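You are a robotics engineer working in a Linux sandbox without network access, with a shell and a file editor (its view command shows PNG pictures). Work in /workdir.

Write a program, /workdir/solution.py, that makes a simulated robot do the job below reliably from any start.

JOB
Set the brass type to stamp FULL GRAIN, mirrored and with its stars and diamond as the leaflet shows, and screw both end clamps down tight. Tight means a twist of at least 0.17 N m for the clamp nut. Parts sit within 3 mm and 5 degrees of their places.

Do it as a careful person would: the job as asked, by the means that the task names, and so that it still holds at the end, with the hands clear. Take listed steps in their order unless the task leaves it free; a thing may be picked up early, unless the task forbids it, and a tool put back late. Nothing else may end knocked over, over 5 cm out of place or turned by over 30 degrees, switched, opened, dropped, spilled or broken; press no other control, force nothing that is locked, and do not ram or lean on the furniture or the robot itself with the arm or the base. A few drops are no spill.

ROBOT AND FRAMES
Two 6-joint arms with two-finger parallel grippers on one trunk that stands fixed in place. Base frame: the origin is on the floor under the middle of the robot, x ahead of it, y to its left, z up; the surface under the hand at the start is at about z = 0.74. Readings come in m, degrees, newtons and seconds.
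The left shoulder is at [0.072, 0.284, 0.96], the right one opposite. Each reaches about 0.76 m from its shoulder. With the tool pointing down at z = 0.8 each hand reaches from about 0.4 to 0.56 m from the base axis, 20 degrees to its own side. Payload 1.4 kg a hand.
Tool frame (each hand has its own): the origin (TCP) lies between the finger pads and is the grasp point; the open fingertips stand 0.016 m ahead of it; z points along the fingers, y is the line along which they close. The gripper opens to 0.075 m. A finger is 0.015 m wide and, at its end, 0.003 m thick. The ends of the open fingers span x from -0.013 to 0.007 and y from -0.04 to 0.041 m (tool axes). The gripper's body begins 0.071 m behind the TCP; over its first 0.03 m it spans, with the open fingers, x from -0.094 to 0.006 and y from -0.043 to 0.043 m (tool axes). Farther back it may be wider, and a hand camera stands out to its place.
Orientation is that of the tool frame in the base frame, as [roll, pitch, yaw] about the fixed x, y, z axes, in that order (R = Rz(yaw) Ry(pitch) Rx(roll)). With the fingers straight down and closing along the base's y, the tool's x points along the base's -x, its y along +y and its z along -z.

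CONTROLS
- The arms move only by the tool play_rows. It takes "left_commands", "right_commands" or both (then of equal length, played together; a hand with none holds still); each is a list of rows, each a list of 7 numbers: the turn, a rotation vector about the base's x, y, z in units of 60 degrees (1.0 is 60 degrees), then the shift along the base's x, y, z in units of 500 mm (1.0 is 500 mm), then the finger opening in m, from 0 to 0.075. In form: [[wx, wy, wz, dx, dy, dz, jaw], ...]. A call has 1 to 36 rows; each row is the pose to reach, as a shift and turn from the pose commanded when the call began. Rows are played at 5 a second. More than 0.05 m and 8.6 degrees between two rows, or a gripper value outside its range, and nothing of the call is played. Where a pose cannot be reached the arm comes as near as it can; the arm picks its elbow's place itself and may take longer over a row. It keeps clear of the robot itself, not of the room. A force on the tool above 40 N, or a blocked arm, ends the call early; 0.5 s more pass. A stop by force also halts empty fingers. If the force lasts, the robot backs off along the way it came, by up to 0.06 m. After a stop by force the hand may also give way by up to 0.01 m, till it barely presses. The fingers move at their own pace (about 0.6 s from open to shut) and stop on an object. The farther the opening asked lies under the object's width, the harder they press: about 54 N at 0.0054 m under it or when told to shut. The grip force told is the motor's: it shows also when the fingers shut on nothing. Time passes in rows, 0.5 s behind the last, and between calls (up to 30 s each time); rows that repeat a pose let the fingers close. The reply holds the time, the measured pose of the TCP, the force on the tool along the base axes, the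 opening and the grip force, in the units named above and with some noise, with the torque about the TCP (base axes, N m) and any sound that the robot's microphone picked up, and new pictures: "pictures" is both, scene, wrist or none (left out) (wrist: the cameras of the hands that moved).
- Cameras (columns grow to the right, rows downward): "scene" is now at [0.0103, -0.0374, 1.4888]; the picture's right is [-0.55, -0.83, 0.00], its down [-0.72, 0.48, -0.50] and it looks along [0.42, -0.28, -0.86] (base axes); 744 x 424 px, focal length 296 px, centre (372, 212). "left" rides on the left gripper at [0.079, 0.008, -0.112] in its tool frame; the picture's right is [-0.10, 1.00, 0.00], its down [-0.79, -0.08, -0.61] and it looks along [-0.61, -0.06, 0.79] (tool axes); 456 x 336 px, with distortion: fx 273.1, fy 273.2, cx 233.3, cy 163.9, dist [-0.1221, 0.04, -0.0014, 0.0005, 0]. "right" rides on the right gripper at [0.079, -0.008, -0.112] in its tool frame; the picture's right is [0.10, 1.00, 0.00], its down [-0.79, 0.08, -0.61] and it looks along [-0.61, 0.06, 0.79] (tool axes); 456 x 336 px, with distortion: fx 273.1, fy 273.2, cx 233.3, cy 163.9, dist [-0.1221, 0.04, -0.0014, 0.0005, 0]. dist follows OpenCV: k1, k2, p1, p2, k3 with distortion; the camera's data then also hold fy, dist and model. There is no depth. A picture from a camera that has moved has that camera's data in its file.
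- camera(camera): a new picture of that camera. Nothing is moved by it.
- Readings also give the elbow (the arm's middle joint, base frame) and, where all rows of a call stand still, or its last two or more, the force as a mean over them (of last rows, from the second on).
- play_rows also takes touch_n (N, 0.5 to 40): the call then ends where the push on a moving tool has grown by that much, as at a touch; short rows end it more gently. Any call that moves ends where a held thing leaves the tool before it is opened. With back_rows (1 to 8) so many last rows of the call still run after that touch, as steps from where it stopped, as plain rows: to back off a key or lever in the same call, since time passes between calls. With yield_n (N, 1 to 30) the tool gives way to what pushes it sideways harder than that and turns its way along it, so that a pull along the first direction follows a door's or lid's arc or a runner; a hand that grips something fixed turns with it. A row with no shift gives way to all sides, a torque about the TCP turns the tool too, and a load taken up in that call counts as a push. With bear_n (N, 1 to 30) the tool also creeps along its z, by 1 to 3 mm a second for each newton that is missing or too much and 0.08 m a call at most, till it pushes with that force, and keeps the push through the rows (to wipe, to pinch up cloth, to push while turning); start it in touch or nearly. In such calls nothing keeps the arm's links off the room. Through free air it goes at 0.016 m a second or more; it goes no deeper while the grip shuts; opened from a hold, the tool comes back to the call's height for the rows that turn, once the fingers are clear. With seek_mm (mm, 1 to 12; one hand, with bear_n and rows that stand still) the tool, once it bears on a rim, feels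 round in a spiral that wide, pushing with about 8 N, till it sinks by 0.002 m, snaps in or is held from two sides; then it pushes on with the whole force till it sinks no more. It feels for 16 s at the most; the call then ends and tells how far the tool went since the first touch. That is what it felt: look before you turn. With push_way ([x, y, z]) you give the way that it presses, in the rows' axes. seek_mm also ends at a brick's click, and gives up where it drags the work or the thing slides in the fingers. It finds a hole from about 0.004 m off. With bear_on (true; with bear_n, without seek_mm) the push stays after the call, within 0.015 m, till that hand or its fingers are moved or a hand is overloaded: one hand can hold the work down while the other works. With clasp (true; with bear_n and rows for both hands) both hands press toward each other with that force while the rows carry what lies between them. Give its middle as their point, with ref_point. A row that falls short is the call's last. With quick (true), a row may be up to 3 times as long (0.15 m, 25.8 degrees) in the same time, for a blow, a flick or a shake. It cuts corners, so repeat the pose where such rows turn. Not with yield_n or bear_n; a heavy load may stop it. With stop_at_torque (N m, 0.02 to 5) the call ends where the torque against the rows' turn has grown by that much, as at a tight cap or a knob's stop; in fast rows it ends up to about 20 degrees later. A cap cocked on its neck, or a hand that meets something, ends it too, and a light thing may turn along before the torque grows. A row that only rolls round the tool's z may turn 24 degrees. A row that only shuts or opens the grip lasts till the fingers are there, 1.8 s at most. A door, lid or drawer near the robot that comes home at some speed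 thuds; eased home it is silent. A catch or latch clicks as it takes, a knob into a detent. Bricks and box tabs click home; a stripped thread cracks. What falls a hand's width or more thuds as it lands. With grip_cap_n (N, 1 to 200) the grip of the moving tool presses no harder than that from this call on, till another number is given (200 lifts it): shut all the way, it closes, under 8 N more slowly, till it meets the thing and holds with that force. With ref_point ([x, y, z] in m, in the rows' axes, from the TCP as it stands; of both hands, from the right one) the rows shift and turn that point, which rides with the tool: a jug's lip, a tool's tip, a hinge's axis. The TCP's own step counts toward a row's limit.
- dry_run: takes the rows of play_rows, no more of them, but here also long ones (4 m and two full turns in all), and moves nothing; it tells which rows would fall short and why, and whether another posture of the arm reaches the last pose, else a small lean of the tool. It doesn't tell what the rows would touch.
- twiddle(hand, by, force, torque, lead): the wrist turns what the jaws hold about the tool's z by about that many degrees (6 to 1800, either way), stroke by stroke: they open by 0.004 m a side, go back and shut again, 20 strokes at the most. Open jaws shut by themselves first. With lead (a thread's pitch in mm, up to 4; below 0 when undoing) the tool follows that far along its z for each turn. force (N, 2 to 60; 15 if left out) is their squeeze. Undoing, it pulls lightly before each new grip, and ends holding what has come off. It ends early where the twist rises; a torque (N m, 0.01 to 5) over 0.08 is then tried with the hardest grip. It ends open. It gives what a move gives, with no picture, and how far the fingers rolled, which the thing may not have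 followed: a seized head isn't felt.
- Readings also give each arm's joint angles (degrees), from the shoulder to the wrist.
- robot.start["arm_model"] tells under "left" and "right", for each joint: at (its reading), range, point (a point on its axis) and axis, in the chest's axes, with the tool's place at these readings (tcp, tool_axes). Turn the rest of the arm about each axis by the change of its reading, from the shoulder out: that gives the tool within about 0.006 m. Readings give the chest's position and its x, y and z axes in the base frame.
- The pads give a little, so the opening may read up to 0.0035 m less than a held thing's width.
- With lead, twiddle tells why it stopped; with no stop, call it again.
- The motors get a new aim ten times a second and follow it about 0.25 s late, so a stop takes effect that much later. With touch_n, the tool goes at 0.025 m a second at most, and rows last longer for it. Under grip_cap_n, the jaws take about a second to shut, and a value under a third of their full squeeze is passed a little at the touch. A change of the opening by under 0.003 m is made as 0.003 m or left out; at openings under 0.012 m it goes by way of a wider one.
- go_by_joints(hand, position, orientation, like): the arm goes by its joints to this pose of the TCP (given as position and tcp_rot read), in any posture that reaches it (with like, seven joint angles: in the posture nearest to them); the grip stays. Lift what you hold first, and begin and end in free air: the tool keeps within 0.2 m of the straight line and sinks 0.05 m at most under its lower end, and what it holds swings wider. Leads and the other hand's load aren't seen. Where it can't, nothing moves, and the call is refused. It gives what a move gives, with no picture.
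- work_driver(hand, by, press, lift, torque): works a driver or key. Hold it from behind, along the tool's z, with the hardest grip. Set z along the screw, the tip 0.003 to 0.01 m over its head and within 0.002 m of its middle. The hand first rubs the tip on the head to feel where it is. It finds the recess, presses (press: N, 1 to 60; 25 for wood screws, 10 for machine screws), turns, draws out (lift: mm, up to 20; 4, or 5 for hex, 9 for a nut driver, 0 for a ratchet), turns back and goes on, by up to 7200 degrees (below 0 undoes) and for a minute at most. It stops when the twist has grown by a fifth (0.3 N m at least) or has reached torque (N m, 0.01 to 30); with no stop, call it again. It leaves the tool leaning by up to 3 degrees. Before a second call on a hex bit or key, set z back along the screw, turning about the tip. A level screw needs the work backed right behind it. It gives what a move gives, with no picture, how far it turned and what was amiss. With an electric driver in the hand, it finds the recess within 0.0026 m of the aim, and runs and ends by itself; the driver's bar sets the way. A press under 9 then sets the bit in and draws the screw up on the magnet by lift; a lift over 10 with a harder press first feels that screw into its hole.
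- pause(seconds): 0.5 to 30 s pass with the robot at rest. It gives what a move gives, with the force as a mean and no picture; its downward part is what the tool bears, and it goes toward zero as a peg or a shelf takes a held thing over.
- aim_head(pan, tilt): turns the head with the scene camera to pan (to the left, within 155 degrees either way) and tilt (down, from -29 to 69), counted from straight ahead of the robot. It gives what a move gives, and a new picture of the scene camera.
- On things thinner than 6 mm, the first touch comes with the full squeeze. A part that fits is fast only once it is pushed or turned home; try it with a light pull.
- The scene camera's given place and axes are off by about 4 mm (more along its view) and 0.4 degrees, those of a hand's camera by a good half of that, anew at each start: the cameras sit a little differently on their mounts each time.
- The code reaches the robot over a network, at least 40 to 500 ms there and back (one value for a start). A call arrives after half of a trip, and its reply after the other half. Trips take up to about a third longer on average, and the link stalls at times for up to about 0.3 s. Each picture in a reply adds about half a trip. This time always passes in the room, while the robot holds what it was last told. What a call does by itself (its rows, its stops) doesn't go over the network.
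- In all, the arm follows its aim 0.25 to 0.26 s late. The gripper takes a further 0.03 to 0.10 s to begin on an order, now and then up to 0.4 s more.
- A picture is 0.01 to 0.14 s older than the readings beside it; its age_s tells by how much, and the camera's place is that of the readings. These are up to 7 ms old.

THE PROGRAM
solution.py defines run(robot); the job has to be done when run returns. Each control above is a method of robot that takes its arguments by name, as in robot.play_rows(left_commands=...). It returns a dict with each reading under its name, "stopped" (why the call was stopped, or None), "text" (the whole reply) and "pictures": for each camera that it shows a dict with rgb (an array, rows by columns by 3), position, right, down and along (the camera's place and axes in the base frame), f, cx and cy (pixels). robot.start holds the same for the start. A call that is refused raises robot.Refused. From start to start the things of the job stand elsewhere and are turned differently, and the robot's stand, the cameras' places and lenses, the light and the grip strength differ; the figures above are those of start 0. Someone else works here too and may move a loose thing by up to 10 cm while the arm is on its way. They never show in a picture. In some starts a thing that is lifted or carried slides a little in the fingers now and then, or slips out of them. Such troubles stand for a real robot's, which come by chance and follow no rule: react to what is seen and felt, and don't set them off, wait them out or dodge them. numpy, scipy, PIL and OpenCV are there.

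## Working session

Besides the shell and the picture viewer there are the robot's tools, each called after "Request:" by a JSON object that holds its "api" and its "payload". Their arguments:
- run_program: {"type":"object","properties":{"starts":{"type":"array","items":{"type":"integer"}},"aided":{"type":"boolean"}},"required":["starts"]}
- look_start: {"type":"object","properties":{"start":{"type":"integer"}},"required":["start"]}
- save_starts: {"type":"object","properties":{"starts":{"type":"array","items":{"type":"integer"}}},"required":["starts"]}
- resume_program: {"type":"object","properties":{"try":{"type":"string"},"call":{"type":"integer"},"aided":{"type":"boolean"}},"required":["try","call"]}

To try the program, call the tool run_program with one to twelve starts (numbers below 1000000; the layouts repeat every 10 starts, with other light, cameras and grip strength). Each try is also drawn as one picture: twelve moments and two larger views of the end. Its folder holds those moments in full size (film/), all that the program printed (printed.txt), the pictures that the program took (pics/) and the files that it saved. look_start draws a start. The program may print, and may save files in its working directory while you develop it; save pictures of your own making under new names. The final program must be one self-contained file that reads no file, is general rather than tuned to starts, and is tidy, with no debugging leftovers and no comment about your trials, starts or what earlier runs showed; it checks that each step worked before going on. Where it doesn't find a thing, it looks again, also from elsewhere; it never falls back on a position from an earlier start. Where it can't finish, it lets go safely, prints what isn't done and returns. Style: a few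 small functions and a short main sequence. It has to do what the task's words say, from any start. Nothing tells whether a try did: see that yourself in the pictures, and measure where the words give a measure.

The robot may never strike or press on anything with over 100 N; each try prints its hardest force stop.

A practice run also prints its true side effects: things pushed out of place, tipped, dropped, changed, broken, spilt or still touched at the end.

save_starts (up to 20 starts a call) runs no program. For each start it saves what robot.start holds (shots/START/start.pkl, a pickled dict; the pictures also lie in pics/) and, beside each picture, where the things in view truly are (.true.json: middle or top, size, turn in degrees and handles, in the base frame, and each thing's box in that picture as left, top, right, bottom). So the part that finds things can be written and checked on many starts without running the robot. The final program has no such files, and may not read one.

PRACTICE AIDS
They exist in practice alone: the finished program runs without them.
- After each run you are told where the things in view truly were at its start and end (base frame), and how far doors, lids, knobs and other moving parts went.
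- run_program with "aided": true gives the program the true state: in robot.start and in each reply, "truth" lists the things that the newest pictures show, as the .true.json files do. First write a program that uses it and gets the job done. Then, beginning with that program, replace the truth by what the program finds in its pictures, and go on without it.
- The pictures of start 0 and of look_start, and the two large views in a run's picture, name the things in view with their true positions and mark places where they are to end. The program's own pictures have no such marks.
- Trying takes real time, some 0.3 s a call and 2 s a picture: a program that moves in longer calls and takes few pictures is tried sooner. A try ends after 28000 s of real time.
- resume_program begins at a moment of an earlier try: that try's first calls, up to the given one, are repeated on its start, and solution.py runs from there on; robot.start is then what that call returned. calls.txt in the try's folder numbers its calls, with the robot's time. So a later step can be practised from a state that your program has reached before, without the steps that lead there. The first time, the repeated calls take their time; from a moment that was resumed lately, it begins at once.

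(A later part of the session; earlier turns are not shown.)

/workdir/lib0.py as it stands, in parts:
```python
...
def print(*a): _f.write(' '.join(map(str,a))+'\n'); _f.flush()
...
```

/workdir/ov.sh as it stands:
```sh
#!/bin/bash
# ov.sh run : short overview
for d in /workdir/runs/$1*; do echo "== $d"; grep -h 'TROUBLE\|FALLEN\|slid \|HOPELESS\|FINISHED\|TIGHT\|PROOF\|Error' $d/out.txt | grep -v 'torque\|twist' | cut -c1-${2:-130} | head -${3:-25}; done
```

Request:
{"api": "run_program", "payload": {"starts": [7010,7121,7232,7343,7454,7565,7676,7787,7898,7909]}}

```text
start 7010: the program ran to its end; ended at 2360 s after 1039 calls; force stops 0; side effects: none; picture: runs/069_start7010/film.png
truly, at the start (base frame, m): star type middle [0.466, -0.489, 0.752], turned 50.0 degrees; letter f type middle [0.455, -0.358, 0.752], turned -21.0 degrees; letter u type middle [0.447, -0.411, 0.752], turned 26.0 degrees; letter l type middle [0.528, -0.453, 0.752], turned 178.0 degrees; diamond type middle [0.567, -0.426, 0.752], turned 19.0 degrees; letter g type middle [0.512, -0.384, 0.752], turned 122.0 degrees; letter r type middle [0.284, -0.656, 0.752], turned 58.0 degrees; letter a type middle [0.45, -0.192, 0.752], turned -11.0 degrees; letter i type middle [0.541, -0.32, 0.752], turned 4.0 degrees; letter n type middle [0.305, -0.292, 0.752], turned 91.0 degrees; star type middle [0.391, -0.585, 0.752], turned 142.0 degrees; end clamp middle [0.519, -0.038, 0.757], turned 89.0 degrees; end clamp middle [0.606, -0.112, 0.757], turned 107.0 degrees; clamp nut middle [0.602, -0.238, 0.751], turned 23.0 degrees; clamp nut middle [0.563, -0.283, 0.751], turned 113.0 degrees; letter o type middle [0.25, -0.44, 0.761], turned -135.0 degrees
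truly, at the end (base frame, m): star type middle [0.476, -0.26, 0.786], turned -134.0 degrees; letter f type middle [0.383, -0.353, 0.786], turned -135.0 degrees; letter u type middle [0.392, -0.343, 0.786], turned -135.0 degrees; letter l type middle [0.411, -0.324, 0.786], turned -135.0 degrees; letter l type middle [0.402, -0.334, 0.786], turned -135.0 degrees; diamond type middle [0.419, -0.316, 0.786], turned 45.0 degrees; letter g type middle [0.428, -0.308, 0.786], turned -135.0 degrees; letter r type middle [0.438, -0.297, 0.786], turned -135.0 degrees; letter a type middle [0.449, -0.286, 0.786], turned -135.0 degrees; letter i type middle [0.458, -0.278, 0.786], turned 45.0 degrees; letter n type middle [0.466, -0.27, 0.786], turned -135.0 degrees; star type middle [0.373, -0.362, 0.786], turned -135.0 degrees; end clamp middle [0.498, -0.237, 0.769], turned 45.0 degrees; end clamp middle [0.35, -0.386, 0.769], turned -135.0 degrees; clamp nut middle [0.507, -0.228, 0.769], turned 52.0 degrees; clamp nut middle [0.341, -0.394, 0.769], turned -37.0 degrees

start 7121: the program ran to its end; ended at 2305 s after 963 calls; force stops 0; side effects: none; picture: runs/069_start7121/film.png
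truly, at the start (base frame, m): star type middle [0.559, 0.121, 0.752], turned 118.0 degrees; letter f type middle [0.428, -0.053, 0.752], turned 165.0 degrees; letter u type middle [0.369, -0.027, 0.752], turned -67.0 degrees; letter l type middle [0.479, -0.405, 0.752], turned 83.0 degrees; letter l type middle [0.624, -0.21, 0.752], turned 116.0 degrees; diamond type middle [0.603, -0.175, 0.752], turned 95.0 degrees; letter g type middle [0.409, -0.403, 0.752], turned -113.0 degrees; letter r type middle [0.388, 0.117, 0.752], turned 91.0 degrees; letter a type middle [0.37, 0.048, 0.752], turned -52.0 degrees; letter i type middle [0.281, -0.154, 0.752], turned 62.0 degrees; letter n type middle [0.571, 0.009, 0.752], turned 63.0 degrees; star type middle [0.551, -0.079, 0.752], turned 126.0 degrees; end clamp middle [0.36, 0.261, 0.757], turned -14.0 degrees; end clamp middle [0.625, -0.045, 0.757], turned -169.0 degrees; clamp nut middle [0.448, 0.222, 0.751], turned -60.0 degrees; clamp nut middle [0.626, -0.124, 0.751], turned -42.0 degrees
truly, at the end (base frame, m): star type middle [0.47, 0.102, 0.786], turned 90.0 degrees; letter f type middle [0.47, -0.029, 0.786], turned -90.0 degrees; letter u type middle [0.47, -0.016, 0.786], turned -90.0 degrees; letter l type middle [0.47, -0.002, 0.786], turned -90.0 degrees; letter l type middle [0.47, 0.011, 0.786], turned -90.0 degrees; diamond type middle [0.47, 0.022, 0.786], turned 90.0 degrees; letter g type middle [0.47, 0.034, 0.786], turned -90.0 degrees; letter r type middle [0.47, 0.05, 0.786], turned -90.0 degrees; letter a type middle [0.47, 0.065, 0.786], turned -90.0 degrees; letter i type middle [0.47, 0.077, 0.786], turned 90.0 degrees; letter n type middle [0.47, 0.089, 0.786], turned 90.0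 degrees; star type middle [0.47, -0.042, 0.786], turned 90.0 degrees; end clamp middle [0.47, 0.135, 0.769], turned 90.0 degrees; end clamp middle [0.47, -0.076, 0.769], turned -91.0 degrees; clamp nut middle [0.47, -0.088, 0.769], turned -164.0 degrees; clamp nut middle [0.47, 0.147, 0.769], turned 34.0 degrees

start 7232: the program ran to its end; ended at 2313 s after 981 calls; force stops 0; side effects: none; picture: runs/069_start7232/film.png
truly, at the start (base frame, m): star type middle [0.617, 0.07, 0.752], turned -69.0 degrees; letter f type middle [0.567, 0.049, 0.752], turned -22.0 degrees; letter u type middle [0.634, -0.067, 0.752], turned 11.0 degrees; letter l type middle [0.534, -0.048, 0.752], turned 121.0 degrees; letter l type middle [0.639, -0.223, 0.752], turned 54.0 degrees; diamond type middle [0.395, -0.156, 0.752], turned -178.0 degrees; letter g type middle [0.561, -0.107, 0.752], turned -55.0 degrees; letter r type middle [0.385, -0.069, 0.752], turned 10.0 degrees; letter a type middle [0.615, -0.304, 0.752], turned -70.0 degrees; letter i type middle [0.366, -0.326, 0.752], turned 149.0 degrees; letter n type middle [0.253, -0.238, 0.752], turned 97.0 degrees; star type middle [0.364, -0.234, 0.752], turned -142.0 degrees; end clamp middle [0.461, 0.164, 0.757], turned -34.0 degrees; end clamp middle [0.538, 0.127, 0.757], turned -68.0 degrees; clamp nut middle [0.394, 0.274, 0.751], turned -112.0 degrees; clamp nut middle [0.33, 0.05, 0.751], turned -140.0 degrees
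truly, at the end (base frame, m): star type middle [0.47, 0.053, 0.786], turned -90.0 degrees; letter f type middle [0.47, -0.078, 0.786], turned -90.0 degrees; letter u type middle [0.47, -0.065, 0.786], turned -90.0 degrees; letter l type middle [0.47, -0.051, 0.786], turned -90.0 degrees; letter l type middle [0.47, -0.038, 0.786], turned -90.0 degrees; diamond type middle [0.47, -0.027, 0.786], turned -90.0 degrees; letter g type middle [0.47, -0.015, 0.786], turned -90.0 degrees; letter r type middle [0.47, 0.001, 0.786], turned -90.0 degrees; letter a type middle [0.47, 0.016, 0.786], turned -90.0 degrees; letter i type middle [0.47, 0.028, 0.786], turned -90.0 degrees; letter n type middle [0.47, 0.04, 0.786], turned 90.0 degrees; star type middle [0.47, -0.091, 0.786], turned -90.0 degrees; end clamp middle [0.47, 0.085, 0.769], turned 91.0 degrees; end clamp middle [0.47, -0.125, 0.769], turned -91.0 degrees; clamp nut middle [0.47, 0.097, 0.769], turned -42.0 degrees; clamp nut middle [0.47, -0.138, 0.769], turned 109.0 degrees

start 7343: the program ran to its end; ended at 1976 s after 863 calls; force stops 0; side effects: none; picture: runs/069_start7343/film.png
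truly, at the start (base frame, m): star type middle [0.611, 0.108, 0.752], turned -45.0 degrees; letter f type middle [0.353, -0.251, 0.752], turned 140.0 degrees; letter u type middle [0.353, -0.18, 0.752], turned 128.0 degrees; letter l type middle [0.416, 0.015, 0.752], turned 135.0 degrees; letter l type middle [0.597, 0.033, 0.752], turned -156.0 degrees; diamond type middle [0.494, -0.338, 0.752], turned -80.0 degrees; letter g type middle [0.336, -0.067, 0.752], turned 25.0 degrees; letter r type middle [0.567, -0.033, 0.752], turned 8.0 degrees; letter a type middle [0.694, -0.235, 0.752], turned -83.0 degrees; letter i type middle [0.672, -0.297, 0.752], turned 120.0 degrees; letter n type middle [0.696, -0.073, 0.752], turned 55.0 degrees; star type middle [0.646, -0.002, 0.752], turned 96.0 degrees; end clamp middle [0.466, 0.336, 0.757], turned -126.0 degrees; end clamp middle [0.429, 0.174, 0.757], turned -151.0 degrees; clamp nut middle [0.449, 0.067, 0.751], turned -95.0 degrees; letter o type middle [0.488, -0.184, 0.761], turned -90.0 degrees
truly, at the end (base frame, m): star type middle [0.52, 0.102, 0.786], turned -89.0 degrees; letter f type middle [0.52, -0.029, 0.786], turned -90.0 degrees; letter u type middle [0.52, -0.015, 0.786], turned -90.0 degrees; letter l type middle [0.52, 0.012, 0.786], turned -90.0 degrees; letter l type middle [0.52, -0.002, 0.786], turned -90.0 degrees; letter g type middle [0.52, 0.035, 0.786], turned -90.0 degrees; letter r type middle [0.52, 0.05, 0.786], turned -90.0 degrees; letter a type middle [0.52, 0.066, 0.786], turned -90.0 degrees; letter i type middle [0.52, 0.078, 0.786], turned -90.0 degrees; letter n type middle [0.52, 0.089, 0.786], turned 90.0 degrees; star type middle [0.52, -0.041, 0.786], turned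 90.0 degrees; end clamp middle [0.52, 0.135, 0.769], turned 90.0 degrees; end clamp middle [0.521, -0.075, 0.769], turned -90.0 degrees; clamp nut middle [0.52, -0.088, 0.769], turned -155.0 degrees; clamp nut middle [0.52, 0.148, 0.769], turned 81.0 degrees; painted tab middle [0.482, 0.438, 0.757], turned -85.0 degrees

start 7454: the program ran to its end; ended at 1825 s after 816 calls; force stops 0; side effects: none; picture: runs/069_start7454/film.png
truly, at the start (base frame, m): letter u type middle [0.354, -0.408, 0.752], turned -67.0 degrees; letter l type middle [0.354, -0.194, 0.752], turned -22.0 degrees; letter l type middle [0.243, -0.213, 0.752], turned 112.0 degrees; diamond type middle [0.359, -0.516, 0.752], turned 163.0 degrees; letter g type middle [0.428, -0.475, 0.752], turned 60.0 degrees; letter r type middle [0.564, -0.356, 0.752], turned -86.0 degrees; letter a type middle [0.284, -0.299, 0.752], turned -139.0 degrees; letter i type middle [0.231, -0.33, 0.752], turned 40.0 degrees; star type middle [0.223, -0.166, 0.752], turned 174.0 degrees; end clamp middle [0.656, -0.111, 0.757], turned 43.0 degrees; end clamp middle [0.445, -0.354, 0.757], turned -3.0 degrees; clamp nut middle [0.5, -0.294, 0.751], turned -175.0 degrees; clamp nut middle [0.51, -0.098, 0.751], turned 47.0 degrees; letter o type middle [0.19, -0.401, 0.761], turned -133.0 degrees; type board middle [0.214, -0.466, 0.746], turned -133.0 degrees; letter e type middle [0.28, -0.485, 0.761], turned -133.0 degrees
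truly, at the end (base frame, m): star type middle [0.44, -0.225, 0.786], turned -135.0 degrees; letter f type middle [0.348, -0.318, 0.786], turned -135.0 degrees; letter u type middle [0.357, -0.308, 0.786], turned -135.0 degrees; letter l type middle [0.366, -0.298, 0.786], turned -135.0 degrees; letter l type middle [0.376, -0.289, 0.786], turned -135.0 degrees; diamond type middle [0.384, -0.281, 0.786], turned -135.0 degrees; letter g type middle [0.392, -0.273, 0.786], turned -135.0 degrees; letter r type middle [0.403, -0.262, 0.786], turned -135.0 degrees; letter a type middle [0.414, -0.251, 0.786], turned -135.0 degrees; letter i type middle [0.423, -0.242, 0.786], turned 45.0 degrees; letter n type middle [0.431, -0.234, 0.786], turned 45.0 degrees; star type middle [0.338, -0.326, 0.786], turned -135.0 degrees; end clamp middle [0.464, -0.201, 0.769], turned 46.0 degrees; end clamp middle [0.314, -0.35, 0.769], turned -136.0 degrees; clamp nut middle [0.306, -0.359, 0.769], turned 37.0 degrees; clamp nut middle [0.472, -0.193, 0.769], turned 76.0 degrees

start 7565: the program ran to its end; ended at 2194 s after 921 calls; force stops 0; side effects: none; picture: runs/069_start7565/film.png
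truly, at the start (base frame, m): letter f type middle [0.618, -0.285, 0.752], turned -20.0 degrees; letter u type middle [0.27, -0.109, 0.752], turned 11.0 degrees; letter l type middle [0.354, -0.109, 0.752], turned 88.0 degrees; letter l type middle [0.544, -0.336, 0.752], turned -155.0 degrees; diamond type middle [0.389, -0.007, 0.752], turned 54.0 degrees; letter g type middle [0.547, 0.012, 0.752], turned -124.0 degrees; letter r type middle [0.619, 0.003, 0.752], turned 175.0 degrees; letter a type middle [0.4, -0.073, 0.752], turned -89.0 degrees; letter i type middle [0.364, -0.229, 0.752], turned 123.0 degrees; letter n type middle [0.374, -0.281, 0.752], turned 146.0 degrees; star type middle [0.623, -0.237, 0.752], turned 78.0 degrees; end clamp middle [0.463, 0.262, 0.757], turned 162.0 degrees; end clamp middle [0.591, 0.08, 0.757], turned -66.0 degrees; clamp nut middle [0.393, 0.079, 0.751], turned -24.0 degrees; clamp nut middle [0.318, -0.032, 0.751], turned 54.0 degrees; letter o type middle [0.438, -0.184, 0.761], turned -90.0 degrees
truly, at the end (base frame, m): star type middle [0.47, 0.102, 0.786], turned -91.0 degrees; letter f type middle [0.47, -0.029, 0.786], turned -91.0 degrees; letter u type middle [0.47, -0.015, 0.786], turned -91.0 degrees; letter l type middle [0.47, 0.012, 0.786], turned -91.0 degrees; letter l type middle [0.47, -0.002, 0.786], turned -91.0 degrees; diamond type middle [0.47, 0.023, 0.786], turned 89.0 degrees; letter g type middle [0.47, 0.035, 0.786], turned -91.0 degrees; letter r type middle [0.47, 0.05, 0.786], turned -91.0 degrees; letter a type middle [0.47, 0.066, 0.786], turned -91.0 degrees; letter i type middle [0.47, 0.078, 0.786], turned 89.0 degrees; letter n type middle [0.47, 0.089, 0.786], turned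 -91.0 degrees; star type middle [0.47, -0.041, 0.786], turned 89.0 degrees; end clamp middle [0.47, 0.135, 0.769], turned 91.0 degrees; end clamp middle [0.47, -0.076, 0.769], turned -90.0 degrees; clamp nut middle [0.47, 0.147, 0.769], turned -172.0 degrees; clamp nut middle [0.47, -0.088, 0.769], turned -70.0 degrees

start 7676: the program ran to its end; ended at 2115 s after 887 calls; force stops 0; side effects: none; picture: runs/069_start7676/film.png
truly, at the start (base frame, m): star type middle [0.617, 0.022, 0.752], turned 5.0 degrees; letter f type middle [0.567, -0.01, 0.752], turned 24.0 degrees; letter u type middle [0.617, -0.244, 0.752], turned 112.0 degrees; letter l type middle [0.541, 0.094, 0.752], turned 119.0 degrees; letter l type middle [0.39, 0.083, 0.752], turned 138.0 degrees; diamond type middle [0.532, 0.18, 0.752], turned 112.0 degrees; letter g type middle [0.386, -0.068, 0.752], turned -100.0 degrees; letter r type middle [0.624, -0.142, 0.752], turned -31.0 degrees; letter a type middle [0.512, -0.093, 0.752], turned -153.0 degrees; letter n type middle [0.25, -0.224, 0.752], turned -4.0 degrees; star type middle [0.366, -0.349, 0.752], turned 36.0 degrees; end clamp middle [0.369, 0.193, 0.757], turned -89.0 degrees; end clamp middle [0.625, -0.044, 0.757], turned 97.0 degrees; clamp nut middle [0.379, -0.018, 0.751], turned 162.0 degrees; letter o type middle [0.438, -0.184, 0.761], turned -90.0 degrees; painted tab middle [0.432, 0.438, 0.757], turned -85.0 degrees
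truly, at the end (base frame, m): star type middle [0.47, 0.103, 0.786], turned 89.0 degrees; letter f type middle [0.47, -0.028, 0.786], turned -90.0 degrees; letter u type middle [0.47, -0.015, 0.786], turned -90.0 degrees; letter l type middle [0.47, 0.012, 0.786], turned -90.0 degrees; letter l type middle [0.47, -0.001, 0.786], turned -90.0 degrees; diamond type middle [0.47, 0.023, 0.786], turned 90.0 degrees; letter g type middle [0.47, 0.035, 0.786], turned -90.0 degrees; letter r type middle [0.47, 0.05, 0.786], turned -90.0 degrees; letter a type middle [0.47, 0.066, 0.786], turned -90.0 degrees; letter i type middle [0.47, 0.078, 0.786], turned -90.0 degrees; letter n type middle [0.47, 0.089, 0.786], turned -90.0 degrees; star type middle [0.47, -0.041, 0.786], turned 90.0 degrees; end clamp middle [0.471, 0.135, 0.769], turned 90.0 degrees; end clamp middle [0.47, -0.076, 0.769], turned -90.0 degrees; clamp nut middle [0.47, -0.088, 0.769], turned -61.0 degrees; clamp nut middle [0.47, 0.147, 0.769], turned -143.0 degrees

start 7787: the program ran to its end; ended at 2038 s after 901 calls; force stops 0; side effects: none; picture: runs/069_start7787/film.png
truly, at the start (base frame, m): star type middle [0.594, -0.141, 0.752], turned -39.0 degrees; letter f type middle [0.64, -0.09, 0.752], turned 145.0 degrees; letter u type middle [0.345, -0.205, 0.752], turned 112.0 degrees; letter l type middle [0.612, 0.055, 0.752], turned 159.0 degrees; letter l type middle [0.382, 0.011, 0.752], turned 171.0 degrees; diamond type middle [0.532, -0.013, 0.752], turned -3.0 degrees; letter g type middle [0.531, -0.163, 0.752], turned -172.0 degrees; letter r type middle [0.331, -0.087, 0.752], turned -87.0 degrees; letter a type middle [0.482, -0.142, 0.752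], turned 73.0 degrees; letter i type middle [0.33, -0.167, 0.752], turned -115.0 degrees; letter n type middle [0.31, 0.011, 0.752], turned 154.0 degrees; star type middle [0.409, -0.104, 0.752], turned -111.0 degrees; end clamp middle [0.504, 0.288, 0.757], turned 83.0 degrees; end clamp middle [0.584, 0.118, 0.757], turned -163.0 degrees; clamp nut middle [0.275, 0.117, 0.751], turned 62.0 degrees; clamp nut middle [0.553, 0.22, 0.751], turned -44.0 degrees
truly, at the end (base frame, m): star type middle [0.47, 0.102, 0.786], turned 90.0 degrees; letter f type middle [0.47, -0.029, 0.786], turned -91.0 degrees; letter u type middle [0.47, -0.015, 0.786], turned -91.0 degrees; letter l type middle [0.47, 0.011, 0.786], turned -91.0 degrees; letter l type middle [0.47, -0.002, 0.786], turned -91.0 degrees; diamond type middle [0.47, 0.022, 0.786], turned 89.0 degrees; letter g type middle [0.47, 0.034, 0.786], turned -91.0 degrees; letter r type middle [0.47, 0.05, 0.786], turned -91.0 degrees; letter a type middle [0.47, 0.065, 0.786], turned -91.0 degrees; letter i type middle [0.47, 0.077, 0.786], turned -91.0 degrees; letter n type middle [0.47, 0.089, 0.786], turned -91.0 degrees; star type middle [0.47, -0.041, 0.786], turned -91.0 degrees; end clamp middle [0.471, 0.135, 0.769], turned 90.0 degrees; end clamp middle [0.47, -0.075, 0.769], turned -90.0 degrees; clamp nut middle [0.47, 0.147, 0.769], turned 134.0 degrees; clamp nut middle [0.47, -0.088, 0.769], turned -152.0 degrees

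start 7898: the program ran to its end; ended at 2261 s after 968 calls; force stops 0; side effects: none; picture: runs/069_start7898/film.png
truly, at the start (base frame, m): star type middle [0.644, -0.081, 0.752], turned -28.0 degrees; letter f type middle [0.389, -0.01, 0.752], turned 156.0 degrees; letter u type middle [0.534, -0.035, 0.752], turned 103.0 degrees; letter l type middle [0.566, 0.192, 0.752], turned 153.0 degrees; letter l type middle [0.73, -0.244, 0.752], turned 118.0 degrees; diamond type middle [0.374, -0.223, 0.752], turned 24.0 degrees; letter g type middle [0.565, 0.009, 0.752], turned 46.0 degrees; letter r type middle [0.512, -0.39, 0.752], turned 53.0 degrees; letter a type middle [0.67, -0.124, 0.752], turned -3.0 degrees; letter i type middle [0.378, -0.356, 0.752], turned -178.0 degrees; letter n type middle [0.584, -0.324, 0.752], turned -143.0 degrees; star type middle [0.339, -0.111, 0.752], turned -118.0 degrees; end clamp middle [0.365, -0.053, 0.757], turned 10.0 degrees; end clamp middle [0.57, 0.082, 0.757], turned 68.0 degrees; clamp nut middle [0.628, 0.078, 0.751], turned -68.0 degrees; clamp nut middle [0.395, 0.052, 0.751], turned -172.0 degrees
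truly, at the end (base frame, m): star type middle [0.47, 0.102, 0.786], turned 90.0 degrees; letter f type middle [0.47, -0.029, 0.786], turned -90.0 degrees; letter u type middle [0.47, -0.016, 0.786], turned -90.0 degrees; letter l type middle [0.47, 0.011, 0.786], turned -90.0 degrees; letter l type middle [0.47, -0.002, 0.786], turned -90.0 degrees; diamond type middle [0.47, 0.022, 0.786], turned 90.0 degrees; letter g type middle [0.47, 0.034, 0.786], turned -90.0 degrees; letter r type middle [0.47, 0.05, 0.786], turned -90.0 degrees; letter a type middle [0.47, 0.065, 0.786], turned -90.0 degrees; letter i type middle [0.47, 0.077, 0.786], turned -90.0 degrees; letter n type middle [0.47, 0.089, 0.786], turned -90.0 degrees; star type middle [0.47, -0.042, 0.786], turned -90.0 degrees; end clamp middle [0.47, -0.075, 0.769], turned -90.0 degrees; end clamp middle [0.47, 0.135, 0.769], turned 90.0 degrees; clamp nut middle [0.47, -0.088, 0.769], turned 124.0 degrees; clamp nut middle [0.47, 0.147, 0.769], turned -96.0 degrees

start 7909: the program ran to its end; ended at 2028 s after 860 calls; force stops 0; side effects: none; picture: runs/069_start7909/film.png
truly, at the start (base frame, m): star type middle [0.613, -0.129, 0.752], turned 134.0 degrees; letter f type middle [0.381, -0.212, 0.752], turned -94.0 degrees; letter u type middle [0.635, -0.264, 0.752], turned 141.0 degrees; letter l type middle [0.354, -0.114, 0.752], turned -10.0 degrees; letter l type middle [0.538, -0.357, 0.752], turned -114.0 degrees; diamond type middle [0.621, 0.113, 0.752], turned 149.0 degrees; letter g type middle [0.572, 0.042, 0.752], turned -166.0 degrees; letter r type middle [0.636, -0.18, 0.752], turned -79.0 degrees; letter a type middle [0.333, -0.014,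 0.752], turned -124.0 degrees; letter i type middle [0.49, -0.348, 0.752], turned 121.0 degrees; letter n type middle [0.546, -0.057, 0.752], turned 66.0 degrees; star type middle [0.616, -0.318, 0.752], turned -19.0 degrees; end clamp middle [0.427, 0.336, 0.757], turned -90.0 degrees; end clamp middle [0.505, 0.272, 0.757], turned -61.0 degrees; clamp nut middle [0.596, 0.179, 0.751], turned -20.0 degrees; clamp nut middle [0.398, 0.14, 0.751], turned -130.0 degrees
truly, at the end (base frame, m): star type middle [0.47, 0.102, 0.786], turned 90.0 degrees; letter f type middle [0.47, -0.031, 0.786], turned -90.0 degrees; letter u type middle [0.47, -0.018, 0.786], turned -90.0 degrees; letter l type middle [0.47, 0.009, 0.786], turned -90.0 degrees; letter l type middle [0.47, -0.004, 0.786], turned -90.0 degrees; diamond type middle [0.47, 0.022, 0.786], turned 90.0 degrees; letter g type middle [0.47, 0.034, 0.786], turned -90.0 degrees; letter r type middle [0.47, 0.049, 0.786], turned -90.0 degrees; letter a type middle [0.47, 0.065, 0.786], turned -90.0 degrees; letter i type middle [0.47, 0.077, 0.786], turned -90.0 degrees; letter n type middle [0.47, 0.088, 0.786], turned 90.0 degrees; star type middle [0.47, -0.044, 0.786], turned 90.0 degrees; end clamp middle [0.47, 0.135, 0.769], turned 91.0 degrees; end clamp middle [0.47, -0.076, 0.769], turned -90.0 degrees; clamp nut middle [0.47, 0.147, 0.769], turned 53.0 degrees; clamp nut middle [0.47, -0.088, 0.769], turned 123.0 degrees
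```

```bash
cd /workdir; cp -r src old/src_069; ./ov.sh 069 170 14; grep -h "PROOF" runs/064*/out.txt | cut -c1-150
```

```text
== /workdir/runs/069_start7010
[106] TROUBLE Trouble('the part slipped out of the fingers')
[121] FALLEN F 0.94461375 [ 318.67 -241.17  746.5 ] [1. 0. 0.] 97.43272585680126
[175] TROUBLE Trouble('the part slipped out of the fingers')
[192] FALLEN F 0.95841014 [ 338.4  -286.34  761.3 ] [ 0.  0. -1.] -66.99143228539084
[227] FALLEN F 0.95912623 [ 324.94 -230.45  750.  ] [0. 1. 0.] -26.97545288210515
[519] TROUBLE Trouble('the I has slid in the fingers')
[589] TROUBLE Trouble('the part slipped out of the fingers')
[850] TIGHT 0.35 18.0
[1013] TIGHT 0.54 18.0
[1035] PROOF [] [0.8, 0.7, 0.5, 0.4, 0.0, 0.0, -0.2, -0.0, -0.1, 0.3, -0.4, -1.5, 0.0, -0.0, 0.5, -0.1]
[1035] FINISHED
== /workdir/runs/069_start7121
[284] TROUBLE Trouble('the G is not where it was')
[599] TROUBLE Trouble('the nut is not where it was')
[760] TIGHT 0.41 18.0
[936] TIGHT 0.37 18.0
[959] PROOF [] [1.5, 0.7, 0.5, 0.5, 0.3, 0.3, -0.0, 0.0, 0.2, 0.2, -0.4, -0.5, -0.0, 0.0, 0.3, -0.2]
[959] FINISHED
== /workdir/runs/069_start7232
[377] TROUBLE Trouble('the A is not where it was')
[444] TROUBLE Trouble('the part slipped out of the fingers')
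[459] FALLEN N 0.949502 [ 312.47 -133.04  747.  ] [1. 0. 0.] 96.49856976139658
[784] TROUBLE Trouble('stopped in row 8 (right hand): the held thing left the tool; the commanded pose is now the measured one')
[806] TIGHT 0.44 18.0
[953] TIGHT 0.43 18.0
[977] PROOF [] [1.1, 0.8, 0.6, 0.4, -0.1, -0.0, -0.2, -0.1, 0.1, 0.2, -0.1, -0.7, 0.0, -0.0, 0.4, 0.0]
[977] FINISHED
== /workdir/runs/069_start7343
[60] FALLEN N 0.963491 [696.03 -74.19 740.  ] [0. 0. 1.] 55.84378257865681
[690] TIGHT 0.41 18.0
[836] TIGHT 0.3 18.0
[859] PROOF [] [-0.2, -0.2, -0.0, -0.3, -0.2, -0.5, -0.4, -0.3, -0.0, -0.3, -0.3, -0.5, 0.0, 0.0, 0.0, -0.4]
[859] FINISHED
== /workdir/runs/069_start7454
[49] TROUBLE Trouble('the star is not where it was')
[238] TROUBLE Trouble('the part slipped out of the fingers')
[251] FALLEN diamond 0.9166126 [ 416.   -317.94  750.  ] [0. 1. 0.] -22.094151768420616
[663] TIGHT 0.35 18.0
[790] TIGHT 0.34 18.0
[812] PROOF [] [0.3, 0.3, 0.4, 0.2, -0.0, -0.3, -0.4, -0.1, -0.0, 0.0, -0.4, -1.0, -0.0, 0.0, 0.3, -0.0]
[812] FINISHED
== /workdir/runs/069_start7565
[443] TROUBLE Trouble('the star is not where it was')
[556] TROUBLE Trouble('the part slipped out of the fingers')
[618] TROUBLE Trouble('the nut has slid in the fingers')
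[756] TIGHT 0.65 18.0
[762] TROUBLE Trouble('the nut is not where it was')
[894] TIGHT 0.64 18.0
[917] PROOF [] [0.7, -0.1, -0.1, -0.3, -0.5, -0.4, -0.6, -0.8, -0.3, -1.1, -0.8, -1.0, 0.0, -0.0, 0.4, -0.1]
[917] FINISHED
== /workdir/runs/069_start7676
[68] TROUBLE Trouble('the F is not where it was')
[485] TROUBLE Trouble('the star is not where it was')
[736] TIGHT 0.29 18.0
[863] TIGHT 0.41 18.0
[883] PROOF [] [-0.1, -0.4, -0.5, -0.5, -0.9, -0.8, -0.9, -0.8, -0.8, -0.6, -1.1, -1.0, 0.0, 0.0, 0.3, -0.2]
[883] FINISHED
== /workdir/runs/069_start7787
[44] TROUBLE Trouble('the fingers missed the star')
[189] TROUBLE Trouble('the part slipped out of the fingers')
[202] FALLEN L 0.9537221 [621.86  76.57 746.5 ] [-1.  0.  0.] 131.40304895069158
[233] FALLEN L 0.9617151 [388.72   0.6  746.5 ] [-1.  0.  0.] -137.52720755745588
[742] TIGHT 0.42 18.0
[871] TIGHT 0.39 18.0
[897] PROOF [] [-0.0, -0.0, 0.1, 0.1, -0.1, 0.1, -0.2, -0.1, 0.0, 0.4, -0.5, -0.4, 0.0, 0.0, 0.3, -0.1]
[897] FINISHED
== /workdir/runs/069_start7898
[59] FALLEN L 0.9627797 [ 728.42 -238.85  740.  ] [0. 0. 1.] 117.50559992450913
[165] TROUBLE Trouble('the L is not where it was')
[388] TROUBLE Trouble('the A is not where it was')
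[798] TIGHT 0.33 18.0
[940] TIGHT 0.47 18.0
[964] PROOF [] [0.6, 0.8, 0.4, 0.3, 0.1, 0.1, -0.2, -0.2, -0.1, 0.2, -0.5, -0.1, -0.0, 0.0, 0.6, -0.2]
[964] FINISHED
== /workdir/runs/069_start7909
[389] TROUBLE Trouble('the star has slid in the fingers')
[430] TROUBLE Trouble('the clamp is not where it was')
[492] TROUBLE Trouble('the part slipped out of the fingers')
[685] TIGHT 0.44 18.0
[833] TIGHT 0.37 18.0
[856] PROOF [] [2.8, 2.3, 2.3, 2.2, 1.7, 0.1, -0.0, -0.0, 0.1, -0.4, -0.4, 0.1, -0.0, 0.0, 0.5, -0.2]
[856] FINISHED
[826] PROOF [] [0.5, 0.6, 0.9, 0.6, 0.1, 0.2, 0.1, 0.5, 0.2, -0.8, -1.0, -1.8, 0.0, -0.0, 0.5, -0.2]
[1000] PROOF [] [1.0, 0.0, -0.0, -0.0, -0.2, -0.3, -0.5, -0.5, -0.3, -0.5, -0.8, -0.9, 0.0, -0.0, 0.2, -0.2]
[889] PROOF [] [1.8, 1.5, 1.7, 1.7, 1.3, 1.5, 1.1, 1.4, 1.4, 1.6, 0.9, 1.1, -0.0, -0.0, 0.3, -0.4]
[997] PROOF [] [-0.7, -0.7, -0.7, -0.7, -1.1, -1.1, -1.4, -1.4, -1.3, -1.7, -1.8, -1.6, -0.0, -0.0, 0.2, -0.2]
[901] PROOF [] [0.6, 0.6, 0.8, 0.2, -0.0, 0.0, 0.0, 0.2, 0.3, 0.4, 0.1, -0.5, -0.0, -0.0, 0.3, 0.0]
[923] PROOF [] [0.2, -0.7, -0.7, -0.9, -1.1, -0.8, -1.2, -1.2, -0.9, -0.9, -1.3, -1.7, 0.0, -0.0, 0.5, -0.5]
[968] PROOF [] [0.6, 0.5, 0.6, 0.6, 0.1, 0.5, 0.2, 0.2, 0.0, 0.1, -0.3, -0.4, -0.0, 0.0, 0.4, -0.1]
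[1034] PROOF [] [0.2, 0.0, -0.3, -0.3, -0.4, -0.7, -0.7, -0.7, -0.6, -0.2, -1.0, -0.9, 0.0, 0.0, 0.2, -0.2]
[867] PROOF [] [2.0, 1.4, 1.7, 1.3, 1.0, 0.9, 0.2, 0.2, 0.4, 0.6, -0.1, -0.1, 0.0, 0.0, 0.3, -0.3]
```

```bash
cd /workdir; grep -h "PLAN\|slide\|placed\|\] down" runs/069_start7909/out.txt | cut -c1-130 | sed -n 1,75p
```

```text
[39] PLAN star right merit 0.84 width 20 tilt 20 20 [-3.68  0.   29.53] final
[58] down [-0.12 -0.56 -0.    0.01  0.07  0.33] [0.9, -0.5, 3.9]
[58] slide [-5.62 -0.56 -0.    0.01  0.07  0.33] [0.9, -0.5, 3.9]
[59] slide [-4.21  0.36  0.33  0.12  0.37  0.09] [2.2, 2.1, 3.3]
[60] slide [-3.2   0.5   0.31  0.07  1.01  0.18] [1.5, 2.3, 2.1]
[61] slide [-0.41  0.4   0.87  0.16  1.03  0.24] [2.4, 2.5, 1.7]
[62] slide [0.66 0.98 0.69 0.16 1.03 0.14] [0.4, -0.1, -0.1]
[65] placed True [-1.64  0.21  0.07  0.22 -0.14  0.4 ]
[65] PLAN F right merit 1.00 width 20 tilt 4 4 [-2.77  0.   28.39] final
[87] down [ 0.69 -0.31 -1.88  0.   -0.07 -0.03] [-3.5, -3.2, 2.6]
[87] slide [-4.81 -0.31 -1.88  0.   -0.07 -0.03] [-3.5, -3.2, 2.6]
[88] slide [-2.61  0.82 -1.38  0.23  0.32 -0.25] [-1.0, 0.6, 2.4]
[89] slide [-2.37  0.77 -1.2   0.34  0.41 -0.26] [3.5, 4.4, 4.1]
[90] slide [-1.62  0.45 -0.9   0.36  0.61 -0.27] [3.6, 5.0, 4.5]
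[91] slide [ 0.67  0.65 -1.14  0.26  0.64 -0.26] [2.3, 5.1, 3.8]
[94] placed True [-0.15 -0.02  0.02 -0.06 -0.4  -0.58]
[94] PLAN U right merit 0.70 width 20 tilt 28 28 [-0.43  0.   29.  ] final
[115] down [-1.42 -0.97 -1.41  0.42  0.36  0.36] [-2.7, -3.6, 2.7]
[115] slide [-6.92 -0.97 -1.41  0.42  0.36  0.36] [-2.7, -3.6, 2.7]
[116] slide [-4.88  0.71 -1.23  0.34  0.81  0.39] [-3.6, -0.8, 0.9]
[117] slide [-4.42  0.94 -0.73  0.45  1.34  0.52] [1.2, 3.0, 2.2]
[118] slide [-0.34  0.7  -0.57  0.35  1.4   0.66] [2.8, 2.2, 1.3]
[119] slide [ 0.23  0.49 -0.46  0.35  1.41  0.66] [1.8, 3.4, 0.1]
[122] placed True [-0.52 -0.15 -0.02  0.18 -0.46  0.02]
[122] PLAN L right merit 0.88 width 20 tilt 8 8 [-2.52  0.   28.68] final
[140] down [ 0.97 -0.05 -1.08 -0.17 -0.37 -0.13] [3.3, 3.3, 2.2]
[140] slide [-4.53 -0.05 -1.08 -0.17 -0.37 -0.13] [3.3, 3.3, 2.2]
[141] slide [-3.5   0.84 -1.    0.04 -0.18 -0.25] [3.2, 4.1, 2.2]
[142] slide [-1.7   1.18 -0.8   0.16  0.12 -0.17] [1.6, 3.3, 1.5]
[143] slide [ 0.24  1.   -0.63  0.06  0.04 -0.16] [3.3, 3.6, 0.8]
[146] placed True [-0.5   0.33  0.03  0.09 -0.28  0.35]
[146] PLAN L left merit 0.51 width 20 tilt 24 24 [-5.9   0.   28.82] final
[165] down [-1.17 -0.07 -0.33  0.15 -0.08 -0.05] [-1.9, 0.9, 4.2]
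[165] slide [-6.67 -0.07 -0.33  0.15 -0.08 -0.05] [-1.9, 0.9, 4.2]
[166] slide [-3.43 -0.25 -0.23  0.13  0.01 -0.06] [0.0, 0.7, 3.3]
[167] slide [-1.01 -0.36 -0.06  0.03  0.1  -0.1 ] [-3.7, 2.8, 0.7]
[168] slide [ 0.24 -0.2  -0.09  0.01  0.29 -0.1 ] [-2.9, 3.2, 0.7]
[171] placed True [-0.88  0.38  0.08  0.13  0.04  0.93]
[171] PLAN diamond left merit 0.06 width 20 tilt 40 40 [ 9.91 -0.   27.13] final
[192] down [ 0.19 -0.57 -1.08  0.2  -0.52  0.01] [-0.8, 1.5, 4.3]
[192] slide [-5.31 -0.57 -1.08  0.2  -0.52  0.01] [-0.8, 1.5, 4.3]
[193] slide [-1.24 -0.14 -1.02 -0.04 -0.55  0.01] [-4.1, 3.3, 2.0]
[194] slide [-0.86 -0.31 -0.71  0.03 -0.45  0.08] [0.2, 2.5, 4.1]
[195] slide [-0.19 -0.17 -0.4   0.17 -0.34  0.01] [0.6, 2.2, 0.8]
[198] placed True [-1.66  0.45  0.04 -0.23 -0.11  1.23]
[198] PLAN G left merit 0.95 width 20 tilt 32 32 [ 7.74 -0.   21.14] [  -0.   -100.     -0.37    0.13    0.05  135.47]
[227] PLAN G left merit 0.88 width 20 tilt 12 12 [-6.88  0.   28.61] final
[243] down [-0.57 -0.01 -0.65 -0.09  0.14 -0.25] [-2.3, 0.7, 2.3]
[243] slide [-6.07 -0.01 -0.65 -0.09  0.14 -0.25] [-2.3, 0.7, 2.3]
[244] slide [-3.3  -0.56 -0.77 -0.41  0.41 -0.2 ] [-3.4, 2.0, 1.8]
[245] slide [-0.69 -0.34 -0.65 -0.31  0.41 -0.28] [-3.3, 2.1, 1.5]
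[246] slide [ 0.56 -0.45  0.28 -0.31  0.3  -0.28] [-3.6, 2.8, 0.7]
[249] placed True [-0.58  0.11  0.03  0.16  0.09  0.86]
[249] PLAN R right merit 0.88 width 16 tilt 28 28 [ 0.    1.49 22.77] [  -0.   -100.     -0.28    0.1     0.05   90.46]
[274] PLAN R left merit 0.88 width 20 tilt 12 12 [-6.88  0.   28.61] final
[293] down [-2.4  -0.43 -0.93 -0.08  0.14 -0.06] [1.1, -0.2, 3.5]
[293] slide [-7.9  -0.43 -0.93 -0.08  0.14 -0.06] [1.1, -0.2, 3.5]
[294] slide [-4.38 -0.44 -0.73 -0.2   0.43 -0.06] [2.2, 0.5, 4.7]
[295] slide [-0.87 -0.59 -0.56 -0.22  0.52 -0.15] [-3.0, 1.9, 0.2]
[296] slide [ 0.24 -0.61 -0.77 -0.22  0.52 -0.15] [-2.8, 2.1, 0.6]
[299] placed True [-0.62  0.22 -0.03  0.19 -0.4   0.87]
[299] PLAN A left merit 0.98 width 20 tilt 12 12 [-6.88  0.   28.61] final
[315] down [-1.79  0.28 -0.78 -0.23  0.17  0.3 ] [1.4, -1.3, 3.2]
[315] slide [-7.29  0.28 -0.78 -0.23  0.17  0.3 ] [1.4, -1.3, 3.2]
[316] slide [-2.97 -0.56 -0.44 -0.43  0.25  0.07] [-3.0, 1.4, 0.5]
[317] slide [-0.54 -0.53 -0.12 -0.34  0.25  0.09] [-3.5, 2.0, -0.6]
[318] slide [ 0.16 -0.18 -0.54 -0.44  0.25  0.07] [-3.4, 2.2, 0.0]
[321] placed True [-1.2   0.35 -0.01 -0.02 -0.19  0.85]
[321] PLAN I right merit -0.11 width 20 tilt 28 28 [-2.02  0.   28.15] final
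[337] down [ 0.11 -0.58 -1.63  0.04  0.37 -0.04] [-0.8, -1.0, 4.0]
[337] slide [-5.39 -0.58 -1.63  0.04  0.37 -0.04] [-0.8, -1.0, 4.0]
[338] slide [-4.46  0.21 -0.85  0.08  0.99 -0.07] [3.2, 3.6, 5.2]
[339] slide [-3.76  0.42 -0.83  0.3   1.68 -0.08] [3.0, 3.5, 4.8]
[340] slide [-1.51  0.44 -0.34  0.21  1.82  0.05] [3.1, 3.7, 2.3]
[341] slide [-0.03  0.71 -0.38  0.21  1.95  0.24] [4.0, 3.9, 2.5]
```

```bash
cd /workdir; sed -n '/^\[341\]/,/^\[600\]/p' runs/069_start7909/out.txt | grep -v "align\|HOME" | cut -c1-140 | head -90
```

```text
[341] slide [-0.03  0.71 -0.38  0.21  1.95  0.24] [4.0, 3.9, 2.5]
[344] look right 0.6s holder
[344] placed True [-1.03  0.09 -0.04 -0.   -0.26  0.3 ]
[344] CHECKPOINT 10
[344] PLAN N right merit 0.70 width 20 tilt 28 28 [ 0.43  0.   29.  ] final
[347] look right 0.7s holder
[350] look right 0.8s holder
[352] look right 0.6s holder
[353] grip error [-0.71 -0.31 -0.01  0.06 -0.11 -0.22] opening 18.8 20 0
[353] holding [  13.29    0.     25.4    -0.   -152.11   -0.  ]
[355] look right 0.8s holder N*
[355] in hand True [  13.55   -0.21   25.35   -0.11 -151.65   -0.05]
[358] look right 0.8s holder N* clamp?
[360] look right 0.7s holder N*
[362] look right 0.8s holder N*
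[363] down [ 0.11 -0.07 -0.99 -0.03  0.07  0.05] [-4.9, -3.2, 1.8]
[363] slide [-5.39 -0.07 -0.99 -0.03  0.07  0.05] [-4.9, -3.2, 1.8]
[364] slide [-4.34  0.83 -0.74  0.19  0.66 -0.06] [3.3, 3.5, 2.6]
[365] slide [-2.03  1.01 -0.56  0.03  0.89 -0.08] [1.5, 1.8, 1.5]
[366] slide [-1.4   0.89 -0.18  0.2   0.98 -0.08] [3.6, 4.3, 1.3]
[367] slide [ 1.53  0.85 -0.65  0.02  0.81 -0.08] [-5.5, -3.9, -1.1]
[370] look right 0.6s holder
[370] placed True [-0.62  0.14 -0.02 -0.1   0.07  0.21]
[370] CHECKPOINT 11
[370] PLAN star right merit 1.01 width 12 tilt 24 24 [-0.   -2.94 21.26] [  25.   -100.     -0.38    0.02   -0.02  135.54]
[372] look right 0.7s 
[374] look right 0.6s 
[377] look right 0.7s 
[383] grip error [-2.67 -0.05 -0.46 -0.   -0.32 -0.24] opening 11.4 12 0
[383] holding [   8.66   -0.     17.77 -114.24 -114.24   23.94]
[385] look right 0.9s star*
[385] in hand True [  10.03   -0.03   18.96 -114.29 -114.05   23.98]
[389] SLID star 8 False 0.7808573312103465 [ 4.22  0.18 15.44 -0.31 -0.81  0.05]
[389] look right 0.8s holder star*
[389] TROUBLE Trouble('the star has slid in the fingers')
[389] CHECKPOINT t389
[392] look right 0.7s holder star*
[396] look right 0.6s holder star*
[398] set down [-0.33  0.42 -1.59 -0.21 -0.09  0.18]
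[401] look right 0.6s holder
[401] PLAN star left merit 0.55 width 20 tilt 20 20 [ 9.32 -0.   27.48] final
[405] look left 0.5s holder
[407] look left 0.6s holder
[410] look left 0.4s holder
[411] grip error [-0.53 -0.43  0.78 -0.07  0.    0.1 ] opening 19.0 20 0
[411] holding [  0.11   0.    29.79 177.26  -0.   -31.26]
[413] look left 0.6s holder star*
[413] in hand True [  0.13  -0.01  29.61 177.23   0.01 -31.26]
[417] look left 0.7s holder star*
[419] look left 3.1s holder star*
[420] down [ 0.41 -0.16 -0.69 -0.29  0.27  0.31] [1.2, -0.1, 4.0]
[420] slide [-5.09 -0.16 -0.69 -0.29  0.27  0.31] [1.2, -0.1, 4.0]
[421] slide [-1.49 -0.07  0.12 -0.2   0.27  0.24] [-0.2, -0.3, 0.2]
[422] slide [-0.98  0.08  0.19 -0.29  0.26  0.21] [-3.5, 1.3, -0.4]
[423] slide [-0.19 -0.06  0.34 -0.4   0.35  0.28] [-3.5, 1.8, 1.0]
[426] look left 2.8s holder
[426] placed True [-1.12  0.45  0.03 -0.28 -0.   -0.21]
[426] CHECKPOINT 12
[426] PLAN clamp left merit 1.10 width 4 tilt 0 0 [-23. -10.  27.] [  25.   -100.     -0.36   -0.      0.   -134.48]
[428] look left 2.0s holder
[430] look left 1.9s holder
[430] TROUBLE Trouble('the clamp is not where it was')
[430] CHECKPOINT t430
[433] look left 0.3s holder
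[433] PLAN clamp left merit 1.10 width 4 tilt 0 0 [-23.  10.  27.] [  25.   -100.     -0.37    0.     -0.   -134.49]
[435] look left 0.3s holder
[438] look left 0.3s holder
[441] look left 0.5s 
[442] grip error [ 0.5  -0.2   0.9   0.16  0.06  0.16] opening 4.8999999999999995 4 0
[442] holding [  10.5   -23.     27.9   127.25 -127.25   -0.06]
[444] look left 0.3s holder clamp*
[444] in hand True [   9.59  -22.75   28.08 -126.81  127.7    -0.1 ]
[448] look left 0.5s holder clamp*
[450] set down [-0.7   0.48 -2.37  0.13  0.14 -0.09]
[453] look left 0.6s holder
[453] PLAN clamp right merit 0.28 width 22 tilt 16 16 [-13.5  -0.   38.6] final
[458] look right 0.6s holder
[460] look right 0.5s holder
[462] look right 0.5s holder
[463] grip error [-0.18  0.81  1.1  -0.3  -0.   -0.09] opening 21.1 22 0
[463] holding [ 23.44  -0.    34.49 178.25  -0.   -25.05]
[465] look right 0.6s holder clamp*
[465] in hand True [ 23.21   0.21  34.84 178.22   0.49 -25.17]
[469] look right 0.6s holder clamp*
[471] look right 0.6s holder clamp*
[472] look right 0.6s holder clamp*
[474] look right 0.6s holder clamp*
[476] look right 0.7s holder clamp*
[477] down [ -0.03  -0.48 -11.56  -0.11   0.17   0.15] [-0.5, -0.6, 0.1]
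[480] look right 0.6s holder
```

```bash
cd /workdir; ls runs/069_start7909 | grep -v "^o0\|^ck"; ls runs/069_start7909/film; python3 -c "
from PIL import Image; import glob
for f in sorted(glob.glob('runs/069_start7909/film/*'))[-4:]+['runs/069_start7909/film.png']: print(f, Image.open(f).size)"; ls start0 start0/pics; ls shots/6000 shots/6000/pics
```

```text
calls.pkl
calls.txt
film
film.png
out.txt
pics
printed.txt
solution.py
00_0s.png
01_48s.png
02_108s.png
03_185s.png
04_306s.png
05_481s.png
06_667s.png
07_874s.png
08_1088s.png
09_1352s.png
10_1667s.png
11_2028s.png
runs/069_start7909/film/08_1088s.png (640, 400)
runs/069_start7909/film/09_1352s.png (640, 400)
runs/069_start7909/film/10_1667s.png (640, 400)
runs/069_start7909/film/11_2028s.png (640, 400)
runs/069_start7909/film.png (1280, 1000)
start0:
pics

start0/pics:
000_left.json
000_left.png
000_right.json
000_right.png
000_scene.json
000_scene.png
shots/6000:
pics
start.pkl

shots/6000/pics:
000_left.json
000_left.png
000_left.true.json
000_right.json
000_right.png
000_right.true.json
000_scene.json
000_scene.png
000_scene.true.json
```

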